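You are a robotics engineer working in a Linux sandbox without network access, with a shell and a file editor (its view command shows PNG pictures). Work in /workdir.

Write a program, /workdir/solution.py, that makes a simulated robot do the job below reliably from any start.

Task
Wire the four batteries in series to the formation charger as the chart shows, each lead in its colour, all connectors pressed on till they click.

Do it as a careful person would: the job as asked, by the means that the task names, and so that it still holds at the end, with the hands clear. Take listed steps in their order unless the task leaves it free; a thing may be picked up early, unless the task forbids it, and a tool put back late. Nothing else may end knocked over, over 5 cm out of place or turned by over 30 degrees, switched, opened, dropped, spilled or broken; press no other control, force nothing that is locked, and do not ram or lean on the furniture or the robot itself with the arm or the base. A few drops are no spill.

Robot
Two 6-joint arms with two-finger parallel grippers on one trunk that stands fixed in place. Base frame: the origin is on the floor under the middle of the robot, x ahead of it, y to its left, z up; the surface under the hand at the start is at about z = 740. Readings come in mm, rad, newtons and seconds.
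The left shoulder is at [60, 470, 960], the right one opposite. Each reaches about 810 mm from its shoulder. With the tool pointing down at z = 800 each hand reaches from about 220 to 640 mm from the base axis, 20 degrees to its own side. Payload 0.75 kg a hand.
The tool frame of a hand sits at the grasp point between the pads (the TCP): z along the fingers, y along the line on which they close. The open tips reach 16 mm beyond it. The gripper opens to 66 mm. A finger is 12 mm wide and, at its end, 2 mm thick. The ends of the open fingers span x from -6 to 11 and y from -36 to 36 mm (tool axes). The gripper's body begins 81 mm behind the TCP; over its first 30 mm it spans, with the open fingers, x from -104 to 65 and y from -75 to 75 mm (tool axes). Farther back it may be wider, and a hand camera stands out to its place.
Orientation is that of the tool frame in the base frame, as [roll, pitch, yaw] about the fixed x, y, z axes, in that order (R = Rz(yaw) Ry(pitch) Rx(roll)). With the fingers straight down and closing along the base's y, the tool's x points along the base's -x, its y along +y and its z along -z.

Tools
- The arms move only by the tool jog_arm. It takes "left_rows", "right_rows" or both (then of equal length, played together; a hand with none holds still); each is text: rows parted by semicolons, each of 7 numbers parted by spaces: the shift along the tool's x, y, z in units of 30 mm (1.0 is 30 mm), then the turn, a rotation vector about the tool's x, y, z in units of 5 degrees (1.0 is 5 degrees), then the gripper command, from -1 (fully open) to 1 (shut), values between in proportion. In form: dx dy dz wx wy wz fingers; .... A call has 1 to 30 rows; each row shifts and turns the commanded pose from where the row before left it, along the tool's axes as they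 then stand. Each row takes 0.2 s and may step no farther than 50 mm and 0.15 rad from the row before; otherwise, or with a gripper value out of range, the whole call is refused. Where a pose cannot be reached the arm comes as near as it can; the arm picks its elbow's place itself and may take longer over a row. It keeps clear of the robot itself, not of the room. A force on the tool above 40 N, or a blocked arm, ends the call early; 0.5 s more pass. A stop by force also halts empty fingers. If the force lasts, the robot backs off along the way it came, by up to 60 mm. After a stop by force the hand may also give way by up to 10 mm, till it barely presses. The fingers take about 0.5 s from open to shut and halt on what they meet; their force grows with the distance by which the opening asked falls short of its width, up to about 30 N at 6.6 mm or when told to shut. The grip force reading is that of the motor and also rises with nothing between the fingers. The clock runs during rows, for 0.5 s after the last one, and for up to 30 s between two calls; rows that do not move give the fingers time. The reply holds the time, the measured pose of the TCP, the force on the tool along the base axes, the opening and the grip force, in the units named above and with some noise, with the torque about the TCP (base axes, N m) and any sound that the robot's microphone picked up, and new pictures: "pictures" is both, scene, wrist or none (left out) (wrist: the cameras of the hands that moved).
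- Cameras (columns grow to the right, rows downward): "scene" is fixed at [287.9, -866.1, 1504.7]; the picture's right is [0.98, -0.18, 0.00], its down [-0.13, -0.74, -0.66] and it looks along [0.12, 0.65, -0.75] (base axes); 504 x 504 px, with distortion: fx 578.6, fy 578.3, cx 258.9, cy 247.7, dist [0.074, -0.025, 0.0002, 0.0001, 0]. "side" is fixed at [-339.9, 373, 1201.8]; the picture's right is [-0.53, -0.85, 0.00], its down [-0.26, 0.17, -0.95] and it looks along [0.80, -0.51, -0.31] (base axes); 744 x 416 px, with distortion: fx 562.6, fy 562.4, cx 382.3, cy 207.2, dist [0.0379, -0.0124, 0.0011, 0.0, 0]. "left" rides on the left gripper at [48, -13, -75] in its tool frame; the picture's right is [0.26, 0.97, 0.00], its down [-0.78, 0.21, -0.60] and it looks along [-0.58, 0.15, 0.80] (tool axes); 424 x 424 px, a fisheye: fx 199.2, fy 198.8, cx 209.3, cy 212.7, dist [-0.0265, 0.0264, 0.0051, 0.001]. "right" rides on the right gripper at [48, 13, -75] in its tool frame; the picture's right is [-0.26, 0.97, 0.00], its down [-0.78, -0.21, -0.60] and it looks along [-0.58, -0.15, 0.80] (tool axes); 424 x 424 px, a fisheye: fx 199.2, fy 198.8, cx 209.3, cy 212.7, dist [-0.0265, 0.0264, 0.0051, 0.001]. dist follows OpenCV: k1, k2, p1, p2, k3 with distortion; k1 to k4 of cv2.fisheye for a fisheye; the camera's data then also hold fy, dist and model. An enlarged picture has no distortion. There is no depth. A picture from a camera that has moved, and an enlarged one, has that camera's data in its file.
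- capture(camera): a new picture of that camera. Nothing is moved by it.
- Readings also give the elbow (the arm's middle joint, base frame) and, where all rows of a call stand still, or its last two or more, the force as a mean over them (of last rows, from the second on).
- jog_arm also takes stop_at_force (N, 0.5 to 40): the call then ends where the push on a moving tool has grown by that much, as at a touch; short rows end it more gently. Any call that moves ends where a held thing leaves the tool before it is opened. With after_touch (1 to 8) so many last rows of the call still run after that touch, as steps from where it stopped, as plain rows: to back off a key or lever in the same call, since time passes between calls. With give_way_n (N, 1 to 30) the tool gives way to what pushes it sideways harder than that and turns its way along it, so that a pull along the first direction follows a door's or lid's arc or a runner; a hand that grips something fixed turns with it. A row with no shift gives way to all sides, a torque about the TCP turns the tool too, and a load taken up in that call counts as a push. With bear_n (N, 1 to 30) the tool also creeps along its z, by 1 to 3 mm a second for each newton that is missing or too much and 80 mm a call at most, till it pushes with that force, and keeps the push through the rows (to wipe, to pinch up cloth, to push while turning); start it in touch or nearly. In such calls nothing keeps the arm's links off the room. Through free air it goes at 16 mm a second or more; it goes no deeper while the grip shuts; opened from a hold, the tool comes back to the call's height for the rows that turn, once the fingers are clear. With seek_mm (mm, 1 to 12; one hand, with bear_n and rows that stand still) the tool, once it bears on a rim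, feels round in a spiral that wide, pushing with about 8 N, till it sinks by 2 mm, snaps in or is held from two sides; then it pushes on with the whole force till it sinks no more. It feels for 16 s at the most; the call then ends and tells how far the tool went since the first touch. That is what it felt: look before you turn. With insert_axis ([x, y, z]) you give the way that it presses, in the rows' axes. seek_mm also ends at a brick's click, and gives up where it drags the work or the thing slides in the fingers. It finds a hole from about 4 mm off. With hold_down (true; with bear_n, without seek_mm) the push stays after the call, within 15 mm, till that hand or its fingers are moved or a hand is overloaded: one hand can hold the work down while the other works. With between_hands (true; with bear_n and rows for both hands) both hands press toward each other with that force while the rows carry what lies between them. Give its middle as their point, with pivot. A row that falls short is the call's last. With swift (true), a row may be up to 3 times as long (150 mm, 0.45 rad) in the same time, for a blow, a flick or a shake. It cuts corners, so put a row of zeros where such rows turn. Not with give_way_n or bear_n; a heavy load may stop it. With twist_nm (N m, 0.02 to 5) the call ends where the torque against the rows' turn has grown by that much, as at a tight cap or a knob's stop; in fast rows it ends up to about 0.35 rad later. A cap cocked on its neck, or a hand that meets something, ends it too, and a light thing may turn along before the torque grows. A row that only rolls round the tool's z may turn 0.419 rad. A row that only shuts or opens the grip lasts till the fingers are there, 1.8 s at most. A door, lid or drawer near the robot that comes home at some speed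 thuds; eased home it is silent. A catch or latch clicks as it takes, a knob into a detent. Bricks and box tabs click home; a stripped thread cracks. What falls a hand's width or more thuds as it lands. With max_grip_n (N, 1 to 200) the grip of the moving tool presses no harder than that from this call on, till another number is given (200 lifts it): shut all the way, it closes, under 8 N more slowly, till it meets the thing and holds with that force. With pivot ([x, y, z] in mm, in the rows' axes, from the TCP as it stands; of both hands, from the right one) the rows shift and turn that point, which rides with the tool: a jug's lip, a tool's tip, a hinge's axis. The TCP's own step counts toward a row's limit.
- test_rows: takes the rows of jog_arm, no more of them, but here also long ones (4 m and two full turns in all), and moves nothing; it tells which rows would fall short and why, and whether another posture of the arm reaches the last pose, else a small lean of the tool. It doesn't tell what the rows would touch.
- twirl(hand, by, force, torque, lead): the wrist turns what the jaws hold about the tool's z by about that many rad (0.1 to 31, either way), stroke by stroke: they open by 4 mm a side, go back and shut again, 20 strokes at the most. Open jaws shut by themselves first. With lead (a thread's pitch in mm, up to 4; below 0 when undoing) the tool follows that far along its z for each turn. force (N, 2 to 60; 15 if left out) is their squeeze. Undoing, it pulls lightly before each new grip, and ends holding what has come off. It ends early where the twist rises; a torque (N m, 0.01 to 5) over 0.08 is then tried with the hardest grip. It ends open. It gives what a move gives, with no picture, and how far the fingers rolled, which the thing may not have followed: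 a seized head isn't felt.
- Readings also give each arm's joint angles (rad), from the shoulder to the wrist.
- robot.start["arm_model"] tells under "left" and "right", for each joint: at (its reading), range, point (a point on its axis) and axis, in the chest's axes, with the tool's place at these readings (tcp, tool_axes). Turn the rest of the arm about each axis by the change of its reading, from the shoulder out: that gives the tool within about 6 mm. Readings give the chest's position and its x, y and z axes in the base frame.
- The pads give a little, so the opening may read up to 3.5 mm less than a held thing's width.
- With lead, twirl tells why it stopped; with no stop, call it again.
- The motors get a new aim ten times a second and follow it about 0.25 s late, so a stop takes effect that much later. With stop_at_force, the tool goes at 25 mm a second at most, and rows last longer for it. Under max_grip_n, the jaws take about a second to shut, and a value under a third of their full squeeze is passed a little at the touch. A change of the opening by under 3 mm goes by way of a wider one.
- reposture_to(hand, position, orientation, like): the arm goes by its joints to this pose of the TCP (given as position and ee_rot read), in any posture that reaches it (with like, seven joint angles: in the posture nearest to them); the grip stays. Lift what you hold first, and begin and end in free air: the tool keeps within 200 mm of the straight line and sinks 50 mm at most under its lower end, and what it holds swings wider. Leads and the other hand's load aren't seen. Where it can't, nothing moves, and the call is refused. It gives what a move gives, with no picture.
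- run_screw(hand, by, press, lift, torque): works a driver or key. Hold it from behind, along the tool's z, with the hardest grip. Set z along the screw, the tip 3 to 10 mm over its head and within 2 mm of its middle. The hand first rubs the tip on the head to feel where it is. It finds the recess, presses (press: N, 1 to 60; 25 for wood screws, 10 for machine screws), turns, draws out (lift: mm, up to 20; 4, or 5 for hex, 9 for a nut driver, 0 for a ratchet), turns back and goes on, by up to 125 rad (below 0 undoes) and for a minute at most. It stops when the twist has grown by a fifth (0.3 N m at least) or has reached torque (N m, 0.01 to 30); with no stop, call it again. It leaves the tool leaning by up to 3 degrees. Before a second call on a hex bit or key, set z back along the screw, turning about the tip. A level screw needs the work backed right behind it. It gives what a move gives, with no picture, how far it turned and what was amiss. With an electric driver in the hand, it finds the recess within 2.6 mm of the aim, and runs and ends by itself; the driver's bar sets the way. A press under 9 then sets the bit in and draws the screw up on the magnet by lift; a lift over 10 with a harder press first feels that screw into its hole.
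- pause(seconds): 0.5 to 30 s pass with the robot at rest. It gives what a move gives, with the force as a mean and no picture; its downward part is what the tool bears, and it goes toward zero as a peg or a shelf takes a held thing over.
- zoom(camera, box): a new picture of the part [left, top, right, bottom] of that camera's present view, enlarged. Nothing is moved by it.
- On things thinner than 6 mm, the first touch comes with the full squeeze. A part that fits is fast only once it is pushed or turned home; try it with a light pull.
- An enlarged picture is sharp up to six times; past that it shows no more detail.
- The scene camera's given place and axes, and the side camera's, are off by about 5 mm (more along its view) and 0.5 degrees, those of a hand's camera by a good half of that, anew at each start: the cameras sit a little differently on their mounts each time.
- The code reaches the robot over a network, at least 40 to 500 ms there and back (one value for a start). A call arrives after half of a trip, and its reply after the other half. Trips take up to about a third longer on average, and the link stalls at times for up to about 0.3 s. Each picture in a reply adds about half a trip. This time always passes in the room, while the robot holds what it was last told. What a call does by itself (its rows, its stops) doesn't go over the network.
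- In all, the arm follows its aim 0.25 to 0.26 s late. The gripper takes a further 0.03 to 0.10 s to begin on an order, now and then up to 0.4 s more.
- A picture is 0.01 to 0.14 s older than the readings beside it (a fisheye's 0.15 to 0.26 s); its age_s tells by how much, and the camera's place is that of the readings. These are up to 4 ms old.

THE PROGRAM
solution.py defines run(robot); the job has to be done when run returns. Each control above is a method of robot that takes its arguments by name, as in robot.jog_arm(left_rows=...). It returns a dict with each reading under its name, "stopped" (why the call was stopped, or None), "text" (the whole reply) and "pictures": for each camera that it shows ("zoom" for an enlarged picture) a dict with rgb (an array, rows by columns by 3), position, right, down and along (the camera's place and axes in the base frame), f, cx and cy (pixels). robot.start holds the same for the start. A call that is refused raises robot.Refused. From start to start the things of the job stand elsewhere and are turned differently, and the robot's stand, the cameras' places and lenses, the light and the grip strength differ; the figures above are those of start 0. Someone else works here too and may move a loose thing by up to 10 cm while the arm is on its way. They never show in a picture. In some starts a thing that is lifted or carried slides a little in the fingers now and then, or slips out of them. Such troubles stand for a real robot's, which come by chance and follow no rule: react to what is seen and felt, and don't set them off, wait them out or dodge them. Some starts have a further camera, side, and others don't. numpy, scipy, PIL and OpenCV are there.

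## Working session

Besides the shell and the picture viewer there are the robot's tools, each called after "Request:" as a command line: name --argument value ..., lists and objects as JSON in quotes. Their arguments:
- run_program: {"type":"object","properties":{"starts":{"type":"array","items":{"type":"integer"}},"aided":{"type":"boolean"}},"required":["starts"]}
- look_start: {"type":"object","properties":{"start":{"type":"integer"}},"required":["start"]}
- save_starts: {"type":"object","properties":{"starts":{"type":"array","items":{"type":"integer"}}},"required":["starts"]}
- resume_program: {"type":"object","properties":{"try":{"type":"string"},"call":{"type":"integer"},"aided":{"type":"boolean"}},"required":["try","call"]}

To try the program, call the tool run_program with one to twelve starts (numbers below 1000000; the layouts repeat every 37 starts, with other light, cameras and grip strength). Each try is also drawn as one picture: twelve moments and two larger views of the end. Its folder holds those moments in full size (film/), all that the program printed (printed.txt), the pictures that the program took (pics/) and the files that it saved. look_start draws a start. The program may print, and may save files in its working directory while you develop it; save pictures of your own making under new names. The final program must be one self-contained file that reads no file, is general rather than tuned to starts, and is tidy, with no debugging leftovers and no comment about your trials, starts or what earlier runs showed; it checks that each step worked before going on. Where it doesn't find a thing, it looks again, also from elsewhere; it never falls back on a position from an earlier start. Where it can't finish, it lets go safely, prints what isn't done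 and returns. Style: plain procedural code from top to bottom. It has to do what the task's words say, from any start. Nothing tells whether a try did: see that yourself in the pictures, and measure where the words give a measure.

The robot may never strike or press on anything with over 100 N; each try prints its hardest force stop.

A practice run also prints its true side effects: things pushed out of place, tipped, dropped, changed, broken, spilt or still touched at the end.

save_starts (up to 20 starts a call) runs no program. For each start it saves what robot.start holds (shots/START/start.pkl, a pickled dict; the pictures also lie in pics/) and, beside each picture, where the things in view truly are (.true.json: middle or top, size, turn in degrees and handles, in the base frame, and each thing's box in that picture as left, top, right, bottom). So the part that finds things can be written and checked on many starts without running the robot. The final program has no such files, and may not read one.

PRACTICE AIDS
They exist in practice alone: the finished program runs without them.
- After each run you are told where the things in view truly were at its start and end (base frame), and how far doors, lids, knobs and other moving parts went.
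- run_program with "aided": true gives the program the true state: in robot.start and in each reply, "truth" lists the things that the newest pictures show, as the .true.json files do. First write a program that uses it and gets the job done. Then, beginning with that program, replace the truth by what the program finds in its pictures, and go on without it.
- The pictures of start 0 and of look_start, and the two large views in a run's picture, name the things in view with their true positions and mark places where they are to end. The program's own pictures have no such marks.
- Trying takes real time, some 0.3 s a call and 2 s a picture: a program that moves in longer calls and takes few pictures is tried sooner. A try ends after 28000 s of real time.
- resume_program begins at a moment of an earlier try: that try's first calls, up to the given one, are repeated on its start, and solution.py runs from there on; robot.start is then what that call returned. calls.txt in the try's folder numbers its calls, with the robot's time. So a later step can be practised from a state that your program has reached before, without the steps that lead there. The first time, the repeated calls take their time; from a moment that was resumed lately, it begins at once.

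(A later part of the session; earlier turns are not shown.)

```bash
cd /workdir; ls; ls runs | tail -5; wc -l src/*.py; cat build.sh; cat src/a_base.py
```

```text
build.sh
cal18.pkl
cal18p.pkl
caldata.pkl
calobs.pkl
cam.py
core.py
data17_18.pkl
data17_33.pkl
exp.py
fake.py
fixes.json
kin.py
lib0.py
m1.py
m10.py
m11.py
m12.py
m13.py
m14.py
m15.py
m16.py
m17.py
m18.py
m19.py
m2.py
m20.py
m21.py
m22.py
m23.py
m24.py
m25.py
m26.py
m27.py
m28.py
m29.py
m3.py
m30.py
m4.py
m5.py
m6.py
m7.py
m8.py
m9.py
mont.py
n1.py
n2.py
n3.py
n4.py
n5.py
n6.py
n7.py
p1.py
p2.py
p3.py
p4.py
p5.py
pics
runs
sheet.py
shots
solution.py
src
src_v1
src_v2
start0
tr.py
view
vis.py
021_start2
021_start3
021_start5
021_start6
021_start8
  368 src/a_base.py
  129 src/b_air.py
  146 src/b_cal.py
  358 src/c_see.py
  173 src/d_plan.py
   27 src/dev.py
  205 src/e_act.py
  150 src/exp.py
   92 src/f_job.py
  113 src/hooks.py
   23 src/z_run.py
 1784 total
#!/bin/bash
# ./build.sh         -> dev build (core + run + dev hooks);  ./build.sh X.py -> core + run + dev + X.py ; ./build.sh final
cd /workdir/src; cat [a-y]_*.py > ../core.py
if [ "$1" = final ]; then cat ../core.py z_run.py > ../solution.py; else cat ../core.py z_run.py dev.py ${1:-hooks.py} > ../solution.py; fi
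python3 -m pyflakes ../solution.py 2>/dev/null | head; python3 -c "import ast;ast.parse(open('../solution.py').read())"
"""Wires four batteries in series to the formation charger.

Each arm first calibrates itself on the batteries' yellow vent caps. Then the program looks for the
connectors, picks them up one by one, presses each on its post till it clicks and checks the result.
Lengths are in mm and angles in rad; a pose is a 4 x 4 matrix.
"""
from types import SimpleNamespace as Record

import cv2
import numpy as np
from scipy.optimize import least_squares
from scipy.spatial import cKDTree
from scipy.spatial.transform import Rotation

TABLE = 740.0

# The battery tray and the charger, in their own frame: its origin is on the floor under the tray's middle.
CAPS = np.array([(x, side * (31.3 + 19.5 * k), 829.2) for x in (-23, 23) for side in (-1, 1) for k in range(6)])
POSTS = {'A+': (-62, 124), 'A-': (-62, 36), 'B+': (-62, -36), 'B-': (-62, -124), 'C+': (62, -124),
         'C-': (62, -36), 'D+': (62, 36), 'D-': (62, 124), 'charger+': (-62, 220), 'charger-': (62, 220)}
POST_TOP, POST_FOOT, SEAT = 843.0, 828.5, 830.0
LINKS = [Record(colour=colour, posts=posts, outward=np.radians(outward)) for colour, posts, outward in (
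    ('black', ('C-', 'D+'), 0), ('black', ('A-', 'B+'), 180), ('black', ('B-', 'C+'), -90),
    ('blue', ('D-', 'charger-'), 0), ('red', ('charger+', 'A+'), 180))]
LOOKOUTS = {'right': [(-110, -170), (0, -200), (120, -170), (170, -340), (20, -370), (-120, -340)],
            'left': [(-115, 250), (-110, 410), (0, 335), (90, 420), (120, 250)],
            'strips': [(-120, -30), (-120, 130), (140, 130), (140, -30)]}
BLOCKS = [((-97, -162, TABLE), (97, 162, 777)), ((-84, -136, TABLE), (84, 136, 826)),
          ((-30, -150, TABLE), (30, 150, 831)), ((-98, 186, TABLE), (98, 314, 827))]
BENCH = (-188, -470), (420, 485)
NEIGHBOURS = [((-200, -900, 0), (500, -474, 775)), ((70, -900, 0), (500, -520, 870)), ((240, -1100, 0), (500, -595, 1010)),
              ((-200, 540, 0), (500, 900, 770)), ((-200, 600, 0), (500, 1000, 900))]

# A connector, in its own frame: z runs from the mouth to the top, x along the boot that holds the cable.
RADIUS, HEIGHT, BOOT_LEVEL, BOOT_RADIUS, BOOT_END = 11.0, 33.0, 20.0, 3.6, 21.0
CABLE_ROOT, CABLE_LENGTH, CABLE_RADIUS = 18.0, 220.0, 2.3
COLOURS = ('black', 'red', 'blue')

# The arms
JOINT_LOW = np.array([-2.95, -1.70, 0.42, -2.95, 0.25, -2.95])
JOINT_HIGH = np.array([2.95, 1.21, 2.90, 2.95, 2.10, 2.95])
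UPPER_ARM, FOREARM, HAND = np.array([60.0, 0.0, 300.0]), 300.0, 199.7
JOINT_SAG = np.array([0.0, 4.0, 2.5, 11.0, 5.0, 0.0]) / 1e5
JOINT_PLAY = np.array([0.002, 0.013, 0.007, 0.0015, 0.0022, 0.0022])
JOINT_STIFFNESS = np.array([76e3, 275e3, 300e3, 50e3, 115e3, 30e3])
DOWN = np.diag([-1.0, 1.0, -1.0])
UP = np.array([0.0, 0.0, 1.0])
FULL_OPENING, PICK_OPENING = 66.0, 31.0
PINCH, TOP_PINCH = np.array([2.9, 0.0, 12.7]), 30.2
HEADINGS = np.radians(np.arange(0, 360, 7.5))
FINGER_DEPTHS = [0, 4, 9, 15, 22, 32, 43, 55, 68, 80]

world = Record(robot=None, reply=None, arms=[], fixture=None, matches=[], chart=None, chart_width=None, loose=[], plugged={},
               failed_grasps=[], set_down=[], clicks=0)


# ---------------------------------------------------------------- geometry

def unit(v):
    return v / (np.linalg.norm(v, axis=-1, keepdims=True) + 1e-12)


def norm(v):
    return np.linalg.norm(v, axis=-1)


def turn(axis, angle):
    """Rotation matrices about the x, y or z axis (0, 1, 2)."""
    angle = np.asarray(angle, float)
    i, j = (axis + 1) % 3, (axis + 2) % 3
    R = np.zeros(angle.shape + (3, 3))
    R[..., axis, axis] = 1
    R[..., i, i] = R[..., j, j] = np.cos(angle)
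    R[..., j, i] = np.sin(angle)
    R[..., i, j] = -np.sin(angle)
    return R


def pose(p=(0, 0, 0), R=np.eye(3)):
    p, R = np.asarray(p, float), np.asarray(R, float)
    T = np.zeros(np.broadcast_shapes(p.shape[:-1], R.shape[:-2]) + (4, 4))
    T[..., :3, :3], T[..., :3, 3], T[..., 3, 3] = R, p, 1
    return T


def inverse(T):
    R = np.swapaxes(T[..., :3, :3], -1, -2)
    return pose(-(R @ T[..., :3, 3:])[..., 0], R)


def nudge(x):
    """The pose that a shift and a rotation vector make."""
    return pose(x[:3], Rotation.from_rotvec(x[3:6]).as_matrix())


def place(T, points):
    """Points of T's frame, given in the outer frame."""
    points = np.asarray(points, float)
    if points.ndim == 1:
        return T[..., :3, :3] @ points + T[..., :3, 3]
    return points @ np.swapaxes(T[..., :3, :3], -1, -2) + T[..., None, :3, 3]


def shifted(T, shift):
    return pose(T[..., :3, 3] + shift, T[..., :3, :3])


def shifted_to(points, z):
    return np.concatenate([points[..., :2], np.full(points.shape[:-1] + (1,), float(z))], -1)


def combinations(*values):
    return [v.ravel() for v in np.meshgrid(*values, indexing='ij')]


# ---------------------------------------------------------------- kinematics

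def chain(arm, q):
    """The elbow's and the wrist's place and the tool's pose at these joint angles."""
    upper = turn(2, arm.side * q[..., 0]) @ turn(1, q[..., 1])
    fore = upper @ turn(1, q[..., 2])
    R = fore @ turn(2, arm.side * q[..., 3]) @ turn(1, q[..., 4]) @ turn(2, arm.side * q[..., 5])
    elbow = arm.shoulder + upper @ UPPER_ARM
    wrist = elbow + FOREARM * fore[..., 2]
    return elbow, wrist, pose(wrist + HAND * R[..., 2], R)


def forward(arm, q):
    return chain(arm, q)[2]


def solve(arm, T):
    """Joint angles for a tool pose; NaN where it is out of reach."""
    w = T[..., :3, 3] - HAND * T[..., :3, 2] - arm.shoulder
    upper, bend = norm(UPPER_ARM), np.arctan2(UPPER_ARM[0], UPPER_ARM[2])
    azimuth = np.arctan2(w[..., 1], w[..., 0])
    cosine = (norm(w) ** 2 - upper ** 2 - FOREARM ** 2) / (2 * upper * FOREARM)
    elbow = np.arccos(np.where(abs(cosine) <= 1, cosine, np.nan))
    lift = np.arctan2(norm(w[..., :2]), w[..., 2]) - np.arctan2(FOREARM * np.sin(elbow), upper + FOREARM * np.cos(elbow))
    M = np.swapaxes(turn(2, azimuth) @ turn(1, lift + elbow), -1, -2) @ T[..., :3, :3]
    return np.stack([arm.side * azimuth, lift - bend, elbow + bend, arm.side * np.arctan2(M[..., 1, 2], M[..., 0, 2]),
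                     np.arccos(np.clip(M[..., 2, 2], -1, 1)), arm.side * np.arctan2(M[..., 2, 1], -M[..., 2, 0])], -1)


def slack(arm, q):
    """How far the joints are from their limits; negative where a pose can't be taken."""
    read = q - arm.offset
    return np.nan_to_num(np.minimum(read - JOINT_LOW, JOINT_HIGH - read).min(-1), nan=-1.0)


def jacobian(arm, q):
    T, moved = forward(arm, q), forward(arm, q + 1e-5 * np.eye(6))
    spin = Rotation.from_matrix(moved[:, :3, :3] @ T[:3, :3].T).as_rotvec()
    return np.hstack([moved[:, :3, 3] - T[:3, 3], spin]).T / 1e-5


def sag(arm, q):
    """How far the motors' aim has to lead for the hand's weight."""
    height = place(forward(arm, q + 1e-4 * np.eye(7, 6)), (0, 0, -130))[:, 2]
    return JOINT_SAG * (height[:6] - height[6]) / 1e-4


def new_arm(name, start):
    side = -1 if name == 'left' else 1
    right, along = unit(np.array([-0.256 * side, 0.9667, 0])), unit(np.array([-0.5768, -0.1527 * side, 0.8025]))
    down = unit(np.cross(along, right))
    mount = pose((48.2, 12.7 * side, -75), np.column_stack([np.cross(down, along), down, along]))
    shoulder = np.add(start['chest position'], start['arm_model'][name]['point'][1]).round()
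    return Record(name=name, side=side, shoulder=shoulder, mount=mount, mount_error=np.zeros(6), offset=np.zeros(6),
                  read=None, aim=None, way=np.zeros(6), lead=np.zeros(6), play=JOINT_PLAY.copy(), opening=FULL_OPENING,
                  optics=None, parked=False, table_colour=np.array([157.0, 175.0, 152.0]))


def joints(arm):
    """The true joint angles."""
    return arm.read + arm.offset


def tool(arm):
    return forward(arm, joints(arm))


# ---------------------------------------------------------------- motion

def note(reply):
    """Takes in the readings of a reply."""
    world.reply = reply
    world.clicks += 'snap' in str(reply.get('heard'))
    for arm in world.arms:
        R = Rotation.from_euler('xyz', reply[arm.name + '_ee_rot']).as_matrix()
        given = np.delete(reply[arm.name + '_joint angles'], 2)
        q = solve(arm, pose(reply[arm.name + '_position'], R))
        arm.read = q if np.all(abs(q - given) < 0.03) else given
    return reply


def resume(arm):
    """Sets the commanded pose anew, to where the arm stands."""
    reply = world.reply
    arm.aim, arm.way, arm.lead = arm.read, np.zeros(6), np.zeros(6)
    try:
        note(world.robot.reposture_to(hand=arm.name, position=reply[arm.name + '_position'], orientation=reply[arm.name + '_ee_rot'],
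                                      like=reply[arm.name + '_joint angles']))
    except world.robot.Refused:
        arm.aim = arm.read + sag(arm, arm.read)


def send(arm, aims, rest=1):
    """Jogs through these motor aims, one a row; tells whether all rows ran."""
    fingers, arm.parked = f'{1 - 2 * arm.opening / FULL_OPENING:.3f}', False
    rows, T = [], forward(arm, arm.aim)
    for aim in aims:
        step = inverse(T) @ forward(arm, aim)
        spin = Rotation.from_matrix(step[:3, :3]).as_rotvec()
        parts = int(max(norm(step[:3, 3]) / 48, norm(spin) / 0.145)) + 1
        for part in range(parts):
            shift = Rotation.from_rotvec(-spin * part / parts).apply(step[:3, 3]) / parts
            rows.append(' '.join(f'{v:.5f}' for v in [*shift / 30, *np.degrees(spin / parts) / 5]) + ' ' + fingers)
        T, arm.aim = T @ step, aim
    rows += ['0 0 0 0 0 0 ' + fingers] * rest
    for first in range(0, len(rows), 30):
        if note(world.robot.jog_arm(**{arm.name + '_rows': ';'.join(rows[first:first + 30])}))['stopped']:
            arm.aim, arm.way, arm.lead = arm.read, np.zeros(6), np.zeros(6)
            return False
    return True


def follow(arm, path, speed=35.0, rest=1, force=None):
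    """Moves along a path of true joint angles at `speed` mm a row, with the aim ahead by the joints' sag and friction.

    A move in touch with something gives the `force` to bear down with; a move in free air teaches how far ahead to aim.
    """
    if not np.isfinite(path).all():
        return False
    path, way = np.vstack([joints(arm), path]), arm.way
    T = forward(arm, path)
    spin = Rotation.from_matrix(np.swapaxes(T[:-1, :3, :3], 1, 2) @ T[1:, :3, :3]).magnitude()
    length = np.maximum(np.maximum(norm(np.diff(T[:, :3, 3], axis=0)) / speed, spin / 0.13), abs(np.diff(path, axis=0)).max(1) / 0.15)
    length = np.concatenate([[0], np.cumsum(length + 1e-9)])
    marks = np.linspace(0, length[-1], int(length[-1]) + 2)
    path = np.column_stack([np.interp(marks, length, column) for column in path.T])
    push = -jacobian(arm, path[-1])[2] * force / JOINT_STIFFNESS if force else 0
    aims = []
    for step, q in zip(np.diff(path, axis=0), path[1:]):
        arm.way = np.where(abs(step) > 0.0003, np.sign(step), arm.way)
        aims.append(q - arm.offset + sag(arm, q) + arm.lead + arm.way * arm.play + push)
    if not send(arm, aims, rest):
        return False
    if force is None:
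        if abs(path[-1] - path[0]).max() < 0.1:
            change = 0.3 * (arm.way * way < 0) * arm.way * np.clip(path[-1] - joints(arm), -0.01, 0.01)
            arm.play = np.clip(arm.play + change, 0.3 * JOINT_PLAY, 2.5 * JOINT_PLAY)
        arm.lead = arm.aim - arm.read - sag(arm, joints(arm)) - arm.way * arm.play
        if abs(arm.lead).max() > 0.06:
            resume(arm)
    return True


def straight(arm, goal):
    """The joint path on which the tool goes straight to the pose `goal`."""
    start = tool(arm)
    spin = Rotation.from_matrix(start[:3, :3].T @ goal[:3, :3]).as_rotvec()
    part = np.linspace(0, 1, int(max(norm(goal[:3, 3] - start[:3, 3]) / 8, norm(spin) / 0.05)) + 2)[1:, None]
    return solve(arm, pose(start[:3, 3] + part * (goal[:3, 3] - start[:3, 3]), start[:3, :3] @ Rotation.from_rotvec(part * spin).as_matrix()))


def glide(arm, goal, speed=12.0, rest=1, force=None):
    path = straight(arm, goal)
    if slack(arm, path).min() < -0.09 or abs(np.diff(np.vstack([joints(arm), path]), axis=0)).max() > 0.5:
        return False
    return follow(arm, path, speed, rest, force)


def creep(arm, goal, point, force=None):
    """A fine step to `goal`, exact for a point of the tool; the wrist spares the stickier joints a change of direction."""
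    q, now, weight = joints(arm), tool(arm), np.array([1, 1, 0.6, 40, 40, 40])
    J = jacobian(arm, q)
    J[:3] += np.cross(J[3:].T, now[:3, :3] @ point).T
    error = weight * np.append(place(goal, point) - place(now, point), Rotation.from_matrix(goal[:3, :3] @ now[:3, :3].T).as_rotvec())
    J = weight[:, None] * J
    steps = [np.linalg.solve((J * free).T @ (J * free) + 30 * np.eye(6), (J * free).T @ error)
             for free in np.column_stack(combinations([1, 0], [1, 0], [1, 0], [1], [1], [1]))]
    costs = [norm(J @ step - error) + 0.35 * norm(J[:3] * arm.play * (step * arm.way < -0.0003)).sum() for step in steps]
    return follow(arm, [q + steps[np.argmin(costs)]], 4.0, 1, force)


def settle(arm, goal, point, tolerance):
    """Corrects what the friction has left of the way to `goal`; tells how far off a point of the tool still is."""
    for tries_left in range(4, -1, -1):
        error = norm((place(tool(arm), point) - place(goal, point)) * (1, 1, 0.5))
        if error < tolerance or not tries_left or not creep(arm, goal, point):
            return error


def grip(arm, opening, rest=2):
    arm.opening = opening
    send(arm, [], rest)
    return world.reply[arm.name + '_width']


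# ---------------------------------------------------------------- cameras

def picture_of(arm, picture):
    """A picture of the hand's camera, with the joint angles and the opening at which it was taken."""
    axes = Rotation.from_matrix(np.column_stack([picture[k] for k in ('right', 'down', 'along')])).as_matrix()
    view = Record(arm=arm, rgb=np.asarray(picture['rgb']), read=arm.read, width=world.reply[arm.name + '_width'],
                  lens=inverse(forward(arm, arm.read) @ arm.mount) @ pose(picture['position'], axes),
                  focal=np.array([picture['f'], picture.get('fy', picture['f'])]), middle=np.array([picture['cx'], picture['cy']]) - 0.5,
                  fisheye=np.array(picture['dist']) if picture.get('model') == 'fisheye' else None)
    aim_view(view)
    return view


def aim_view(view):
    view.tool = forward(view.arm, view.read + view.arm.offset)
    view.pose = view.tool @ view.arm.mount @ nudge(view.arm.mount_error) @ view.lens


def capture(arm):
    view = picture_of(arm, world.robot.capture(camera=arm.name)['pictures'][arm.name])
    arm.optics = view
    return view


def close_up(arm, target, radius):
    """An enlarged picture of the ball of this radius round `target`."""
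    local = place(inverse(tool(arm) @ arm.mount @ nudge(arm.mount_error)), target)
    size = np.array(arm.optics.rgb.shape[1::-1])
    half = np.clip(arm.optics.focal[0] * radius / norm(local), 36, 120)
    middle = np.clip(pixels(arm.optics, local), half, size - half)
    box = [int(v) for v in (*(middle - half), *(middle + half))]
    return classify(picture_of(arm, world.robot.zoom(camera=arm.name, box=box)['pictures']['zoom']))


def bent(view, angle):
    k, square = view.fisheye, angle * angle
    return angle * (1 + square * (k[0] + square * (k[1] + square * (k[2] + square * k[3]))))


def pixels(view, local):
    """Where points given in the camera's axes lie in the picture."""
    if view.fisheye is None:
        return local[..., :2] / np.maximum(local[..., 2:], 1e-3) * view.focal + view.middle
    radius = norm(local[..., :2]) + 1e-9
    return local[..., :2] * (bent(view, np.arctan2(radius, local[..., 2])) / radius)[..., None] * view.focal + view.middle


def project(view, points):
    return pixels(view, (points - view.pose[:3, 3]) @ view.pose[:3, :3])


def rays(view, uv):
    """The directions, in the base frame, in which these pixels look."""
    xy = (np.asarray(uv, float) - view.middle) / view.focal
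    if view.fisheye is None:
        local = unit(np.concatenate([xy, np.ones_like(xy[..., :1])], -1))
    else:
        angles = np.linspace(0, 1.6, 400)
        angle = np.interp(norm(xy), bent(view, angles), angles)[..., None]
        local = np.concatenate([unit(xy) * np.sin(angle), np.cos(angle)], -1)
    return local @ view.pose[:3, :3].T


def on_level(view, uv, z):
    direction = rays(view, uv)
    return view.pose[:3, 3] + direction * ((z - view.pose[2, 3]) / np.minimum(direction[..., 2], -1e-3))[..., None]
```

```bash
cd /workdir; cat src/b_air.py src/b_cal.py
```

```text
# ---------------------------------------------------------------- keeping clear

def finger_points(opening, margin=0.0):
    """Points on the fingers' surfaces in the tool's frame, by finger, by depth behind the tip and round the section."""
    side, depth, across, outward = combinations([-1, 1], FINGER_DEPTHS, [0, 0.5, 1], [0, 1])
    back, front = -2.2 - 0.32 * depth - margin, 8 + 0.18 * depth + np.interp(depth, [55, 68], [0, 7]) + margin
    inner, outer = opening / 2 + 0.08 * depth - margin, opening / 2 + 2.3 + 0.38 * depth + margin
    return np.column_stack([back + across * (front - back), side * (inner + outward * (outer - inner)), 16 - depth + margin * (depth == 0)])


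def body_balls(arm):
    """Balls (x, y, z, radius) that cover the gripper's rail, motor and cameras, in the tool's frame."""
    rail = [(x, y, -98, 18) for x in (-10, 10) for y in range(-60, 61, 20)]
    roots = [(x, y, -72, 16) for x in (-10, 10) for y in (-40, -20, 20, 40)]
    big_camera = [(x, y, z, 23) for x, z in ((-108, -127), (-78, -146), (-50, -150)) for y in (-10, 10)]
    return np.array(rail + roots + big_camera + [(54, 14 * arm.side, -83, 15), (0, 0, -135, 42), (0, 0, -185, 50)], float)


def box_distance(points, low, high):
    out = np.maximum(np.subtract(low, points), np.subtract(points, high))
    return norm(np.maximum(out, 0)) + np.minimum(out.max(-1), 0)


def pillar_distance(points, x, y, radius, top):
    out = np.stack([np.hypot(points[..., 0] - x, points[..., 1] - y) - radius, points[..., 2] - top], -1)
    return norm(np.maximum(out, 0)) + np.minimum(out.max(-1), 0)


def rod_distance(points, a, b, radius):
    part = np.clip((points - a) @ (b - a) / max((b - a) @ (b - a), 1e-6), 0, 1)
    return norm(points - a - part[..., None] * (b - a)) - radius


def fixture_distance(points):
    """How far points are from the tray, the batteries and the charger."""
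    return np.min([box_distance(place(inverse(world.fixture), points), low, high) for low, high in BLOCKS], axis=0)


def room_distance(points, spare=None, posts=True):
    """How far points are from all that stands fast; the post named `spare` doesn't count."""
    distances = [points[..., 2] - TABLE, box_distance(points, (-400, -900, 0), (195, 900, 838))]
    distances += [pillar_distance(points, *arm.shoulder[:2], 95, 1000) for arm in world.arms]
    if world.fixture is not None:
        local = place(inverse(world.fixture), points)
        distances += [box_distance(local, low, high) for low, high in BLOCKS + NEIGHBOURS]
        for name, (x, y) in POSTS.items() if posts else ():
            distances.append(pillar_distance(local, x, y, 12.5, POST_FOOT + 0.5))
            if name != spare:
                distances.append(pillar_distance(local, x, y, *((14, POST_FOOT + 35) if name in world.plugged else (6, POST_TOP))))
    if world.chart is not None:
        local = place(inverse(world.chart), points)
        board = 0.94 * local[..., 0] - 0.34 * (local[..., 2] - TABLE)
        distances.append(np.maximum(box_distance(local, (0, -world.chart_width, 0), (210, world.chart_width, 1012)), -board))
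    return np.min(distances, axis=0)


def loose_distance(points, spare=None):
    """How far points are from the connectors that lie about, but for `spare`."""
    distances = [np.full(points.shape[:-1], 500.0)]
    for other in world.loose:
        if other is not spare:
            distances += [rod_distance(points, *place(other.pose, [(0, 0, 7), (0, 0, 26)]), 13),
                          rod_distance(points, *place(other.pose, [(0, 0, 20), (18, 0, 20)]), 4)]
    return np.min(distances, axis=0)


def body_clearance(arm, q, post=None, spare=None):
    """The least gap between the room and the gripper's body or the forearm."""
    elbow, wrist, T = chain(arm, q)
    balls = body_balls(arm)
    forearm = wrist[..., None, :] + np.linspace(0.15, 0.75, 4)[:, None] * (elbow - wrist)[..., None, :]
    points = np.concatenate([place(T, balls[:, :3]), forearm], -2)
    gaps = np.minimum(room_distance(points, post), loose_distance(points, spare))
    return (gaps - np.append(balls[:, 3], [42] * 4)).min(-1)


def finger_clearance(T, opening, post=None, spare=None):
    points = place(T, finger_points(opening))
    return np.minimum(room_distance(points, post), loose_distance(points, spare)).min(-1)


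def clearance(arm, q):
    """The least gap between the room and the arm."""
    tips = place(forward(arm, q), finger_points(arm.opening)[1::6])
    return np.minimum(body_clearance(arm, q), np.minimum(room_distance(tips), loose_distance(tips)).min(-1) - 5)


def between(corners):
    """A joint path through these joint angles, in small steps."""
    return np.vstack([np.linspace(a, b, int(abs(b - a).max() / 0.04) + 2) for a, b in zip(corners, corners[1:])])


def travel(arm, goal, room=45.0):
    """Takes the empty hand to these joint angles, as high over everything as needed."""
    start, best = joints(arm), None
    for lift in (0, 0.1, 0.2, 0.35, 0.5, 0.7):
        rise = np.array([0, -lift, 0, 0, 0, 0])
        path = between([start, np.maximum(start + rise, JOINT_LOW), np.maximum(goal + rise, JOINT_LOW), goal])
        gaps, tips = clearance(arm, path), forward(arm, path)[:, :3, 3]
        needed = np.minimum(room, np.minimum(gaps[0] + 0.3 * norm(tips - tips[0]), gaps[-1] + 0.3 * norm(tips - tips[-1])))
        lack = (needed - gaps).max()
        if best is None or lack < best[0] - 1:
            best = lack, path, gaps.min() - min(gaps[0], gaps[-1], 10)
        if lack < 3:
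            break
    return best[2] > -3 and follow(arm, best[1], 45.0, rest=2)


def park(arm):
    arm.parked = arm.parked or travel(arm, solve(arm, pose(arm.shoulder + (260, 0, 110), DOWN)))


def make_way(arm):
    """Parks the other arm."""
    park(world.arms[arm is world.arms[0]])


def vantage_points(arm, target, distances, room=30.0):
    """Joint angles from which the hand's camera has `target` in free view, and the lines of sight."""
    heading, tilt, roll, distance = combinations(np.radians(np.arange(0, 360, 20)), np.radians([-40, -25, -12, 0, 15, 30, 45]),
                                                 np.radians([-35, -18, 0, 18, 35]), distances)
    R = turn(2, heading) @ turn(1, -tilt) @ turn(0, roll) @ DOWN
    sight = R @ unit(np.array([-0.24, -0.08 * arm.side, 0.97]))
    q = solve(arm, pose(target - R @ arm.mount[:3, 3] - distance[:, None] * sight, R))
    good = (slack(arm, q) > 0.08) & (q[:, 4] > 0.45) & (sight[:, 2] < -0.55) & (abs(q[:, 3]) < 1.3)
    good[good] = clearance(arm, q[good]) > room
    return q[good], sight[good]


# ---------------------------------------------------------------- calibration

def find_caps(view):
    """The middles of the yellow spots that are as large as a vent cap."""
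    rgb = view.rgb.astype(np.float32)
    yellow = np.minimum(rgb[..., 0], rgb[..., 1]) - rgb[..., 2]
    peak = cv2.dilate(cv2.GaussianBlur(yellow, (0, 0), 0.8), np.ones((9, 9)))
    mask = (yellow > 0.15 * (rgb.max(2) + 10)) & (yellow > 25) & (yellow > 0.55 * peak)
    _, _, stats, uv = cv2.connectedComponentsWithStats(mask.astype(np.uint8), connectivity=4)
    uv, area = uv[1:], stats[1:, 4]
    steep = np.clip(-rays(view, uv)[:, 2], 0.01, 1)
    distance = (view.pose[2, 3] - CAPS[0, 2]) / steep
    expected = (133 * steep + 39 * np.sqrt(1 - steep ** 2)) * (view.focal[0] / distance) ** 2
    return uv[(steep > 0.4) & (area > 6) & (area > 0.55 * expected) & (area < 1.9 * expected)]


def match_caps(view, reach):
    """Pairs the yellow spots with the pattern of caps, within `reach` of where it is expected."""
    uv = find_caps(view)
    if len(uv) < 12:
        return None
    frame = pose() if world.fixture is None else world.fixture
    spots = place(inverse(frame), on_level(view, uv, CAPS[0, 2]))[:, :2]
    tree = cKDTree(spots)
    scale, angle, spot, cap = combinations(np.linspace(0.88, 1.12, 5), np.radians(np.arange(-24, 25, 3)), np.arange(len(uv)), [0, 6, 12, 18])
    R = turn(2, angle)[:, :2, :2] * scale[:, None, None]
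    guesses = (CAPS[None, :, :2] - CAPS[cap, None, :2]) @ np.swapaxes(R, 1, 2) + spots[spot, None]
    guesses = guesses[norm(guesses.mean(1)) < reach]
    if not len(guesses):
        return None
    distance, nearest = tree.query(guesses)
    best = None
    for k in np.argsort(-np.clip(1 - (distance / 7) ** 2, 0, 1).sum(1))[:40:4]:
        good, partner, x = distance[k] < 7, nearest[k], np.zeros(6)
        caps = place(frame, np.column_stack([CAPS[:, :2] + guesses[k].mean(0), CAPS[:, 2]]))
        middle = caps.mean(0)
        for tolerance in (5, 3, 2):
            if good.sum() < 8:
                break
            x = least_squares(lambda x: np.append(project(view, middle + place(nudge(x), caps[good] - middle)) - uv[partner[good]],
                                                  x / (100, 100, 50, 0.3, 0.3, 1)), x, loss='soft_l1').x
            moved = middle + place(nudge(x), caps - middle)
            miss, partner = cKDTree(rays(view, uv)).query(unit(moved - view.pose[:3, 3]))
            good = miss * norm(moved - view.pose[:3, 3]) < tolerance
        else:
            if best is None or good.sum() > len(best.marks):
                best = Record(view=view, marks=CAPS[good], uv=uv[partner[good]], middle=moved.mean(0), caps=True)
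    return best if best is not None and len(best.marks) >= 12 else None


def match_posts(view):
    """Finds the bright tops of the posts near where they are expected."""
    across = np.arange(-13, 13.1, 0.25)
    patch, hand = np.column_stack(combinations(across, across, [POST_TOP])), hand_mask(view)
    radius = norm(patch[:, :2]).reshape(len(across), -1)[24:-24, 24:-24]
    disc, ring = ramp(radius, 5.0, 4.4), ramp(radius, 7.0, 6.5) - ramp(radius, 5.0, 4.4)
    pattern = (disc / disc.sum() - 0.5 * ring / ring.sum()).astype(np.float32)
    marks, uv = [], []
    for x, y in POSTS.values():
        points = place(world.fixture, patch + (x, y, 0))
        way, at = points.mean(0) - view.pose[:3, 3], project(view, points)
        if way[2] < -0.6 * norm(way) and norm(way) < 270 and sample(hand, at, 255).mean() < 20:
            score = cv2.matchTemplate(sample(view.rgb, at).min(1).reshape(len(across), -1).astype(np.float32), pattern, cv2.TM_CCORR)
            off = (np.array(np.unravel_index(score.argmax(), score.shape)) - 24) / 4
            if abs(off).max() < 5.5 and score.max() > 70:
                marks.append((x, y, POST_TOP))
                uv.append(project(view, place(world.fixture, np.append(off + (x, y), POST_TOP))))
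    return Record(view=view, marks=np.array(marks), uv=np.array(uv), caps=False) if marks else None


def calibrate():
    """Fits the joints' offsets, the cameras' mounts, the tray's place and the caps' seeming height to all marks seen so far."""
    spread = np.concatenate([np.tile([0.04] * 6 + [2.0, 2.0, 3.0] + [0.005] * 3, 2), [300, 300, 0.02, 1.5]])
    prior = np.concatenate([np.zeros(24), world.matches[0].middle[:2], [0, 0]])

    def misses(x):
        for arm, part in zip(world.arms, (x[:12], x[12:24])):
            arm.offset, arm.mount_error = part[:6].copy(), part[6:].copy()
        world.fixture = pose((x[24], x[25], 0), turn(2, x[26]))
        for match in world.matches:
            aim_view(match.view)
            match.miss = project(match.view, place(world.fixture, match.marks + match.caps * x[27] * UP)) - match.uv
        return np.concatenate([match.miss.ravel() / (0.65 if match.caps else 0.4) for match in world.matches] + [(x - prior) / spread])

    rough = least_squares(misses, prior, x_scale=spread, method='lm').x
    misses(least_squares(misses, rough, x_scale=spread, loss='soft_l1', max_nfev=12).x)
    errors = [np.median(norm(match.miss)) * match.caps for match in world.matches]
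    if len(errors) > 4 and max(errors) > 1.3 + 2 * np.median(errors):
        del world.matches[np.argmax(errors)]
        calibrate()


def sight_fixture(arm, reach):
    """Takes a picture and, if it shows the caps, improves the calibration with it."""
    view = capture(arm)
    match = match_caps(view, reach)
    if match is not None:
        world.matches.append(match)
        calibrate()
    return view, match is not None


def find_fixture():
    """Looks over the table from several places till the caps are found."""
    left, right = world.arms
    for arm, x, y, heading in ((right, 400, -150, 0.3), (left, 400, 60, -0.3), (right, 450, -280, 0.3), (right, 350, -50, 0.5),
                               (left, 450, 200, -0.3), (right, 480, -120, 0.6), (left, 450, -20, -0.7)):
        travel(arm, solve(arm, pose((x, y, 1000), turn(2, heading) @ turn(1, -0.1) @ DOWN)))
        if sight_fixture(arm, 2000)[1]:
            world.chart, world.chart_width = world.fixture @ pose((150, 0, 0)), 400.0
            return arm
        park(arm)
    return None


def varied_postures(arm, spot, distances, count):
    """Postures that differ as much as they can, from which the hand's camera looks down on a spot of the tray's frame."""
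    q, sight = vantage_points(arm, place(world.fixture, (*spot, POST_FOOT)), distances, room=55)
    good = (sight[:, 2] < max(-0.85, np.percentile(sight[:, 2], 40))) & (abs(q[:, 5]) < 2.4)
    q, sight = q[good], sight[good]
    scaled = q * (3, 2, 2, 1, 1.5, 0.6)
    chosen = [np.argmin(sight[:, 2] + 0.3 * abs(q[:, 3]) + 0.3 * abs(q[:, 5]))]
    while len(chosen) < count:
        chosen.append(norm(scaled[:, None] - scaled[chosen]).min(1).argmax())
    return list(q[chosen])


def calibrate_arm(arm):
    """Calibrates an arm on the caps, then more finely on the posts; gives the pictures, or None if too few show the caps."""
    postures = varied_postures(arm, (0, -25 * arm.side), [190, 240], 14)
    views, found = [], 0
    for q in postures[:1] + sorted(postures[1:7], key=lambda q: q[5]) + postures[7:]:
        if found < 7 and travel(arm, q, 60):
            view, seen = sight_fixture(arm, 70 if found < 3 else 25)
            views.append(view)
            found += seen
    if found < 4:
        return None
    for q in sorted(varied_postures(arm, (0, 190 if arm.name == 'left' else -90), [150, 190], 3), key=lambda q: -q[5]):
        if travel(arm, q, 60):
            views.append(capture(arm))
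    for view in views:
        aim_view(view)
    world.matches += filter(None, map(match_posts, views))
    calibrate()
    return views
```

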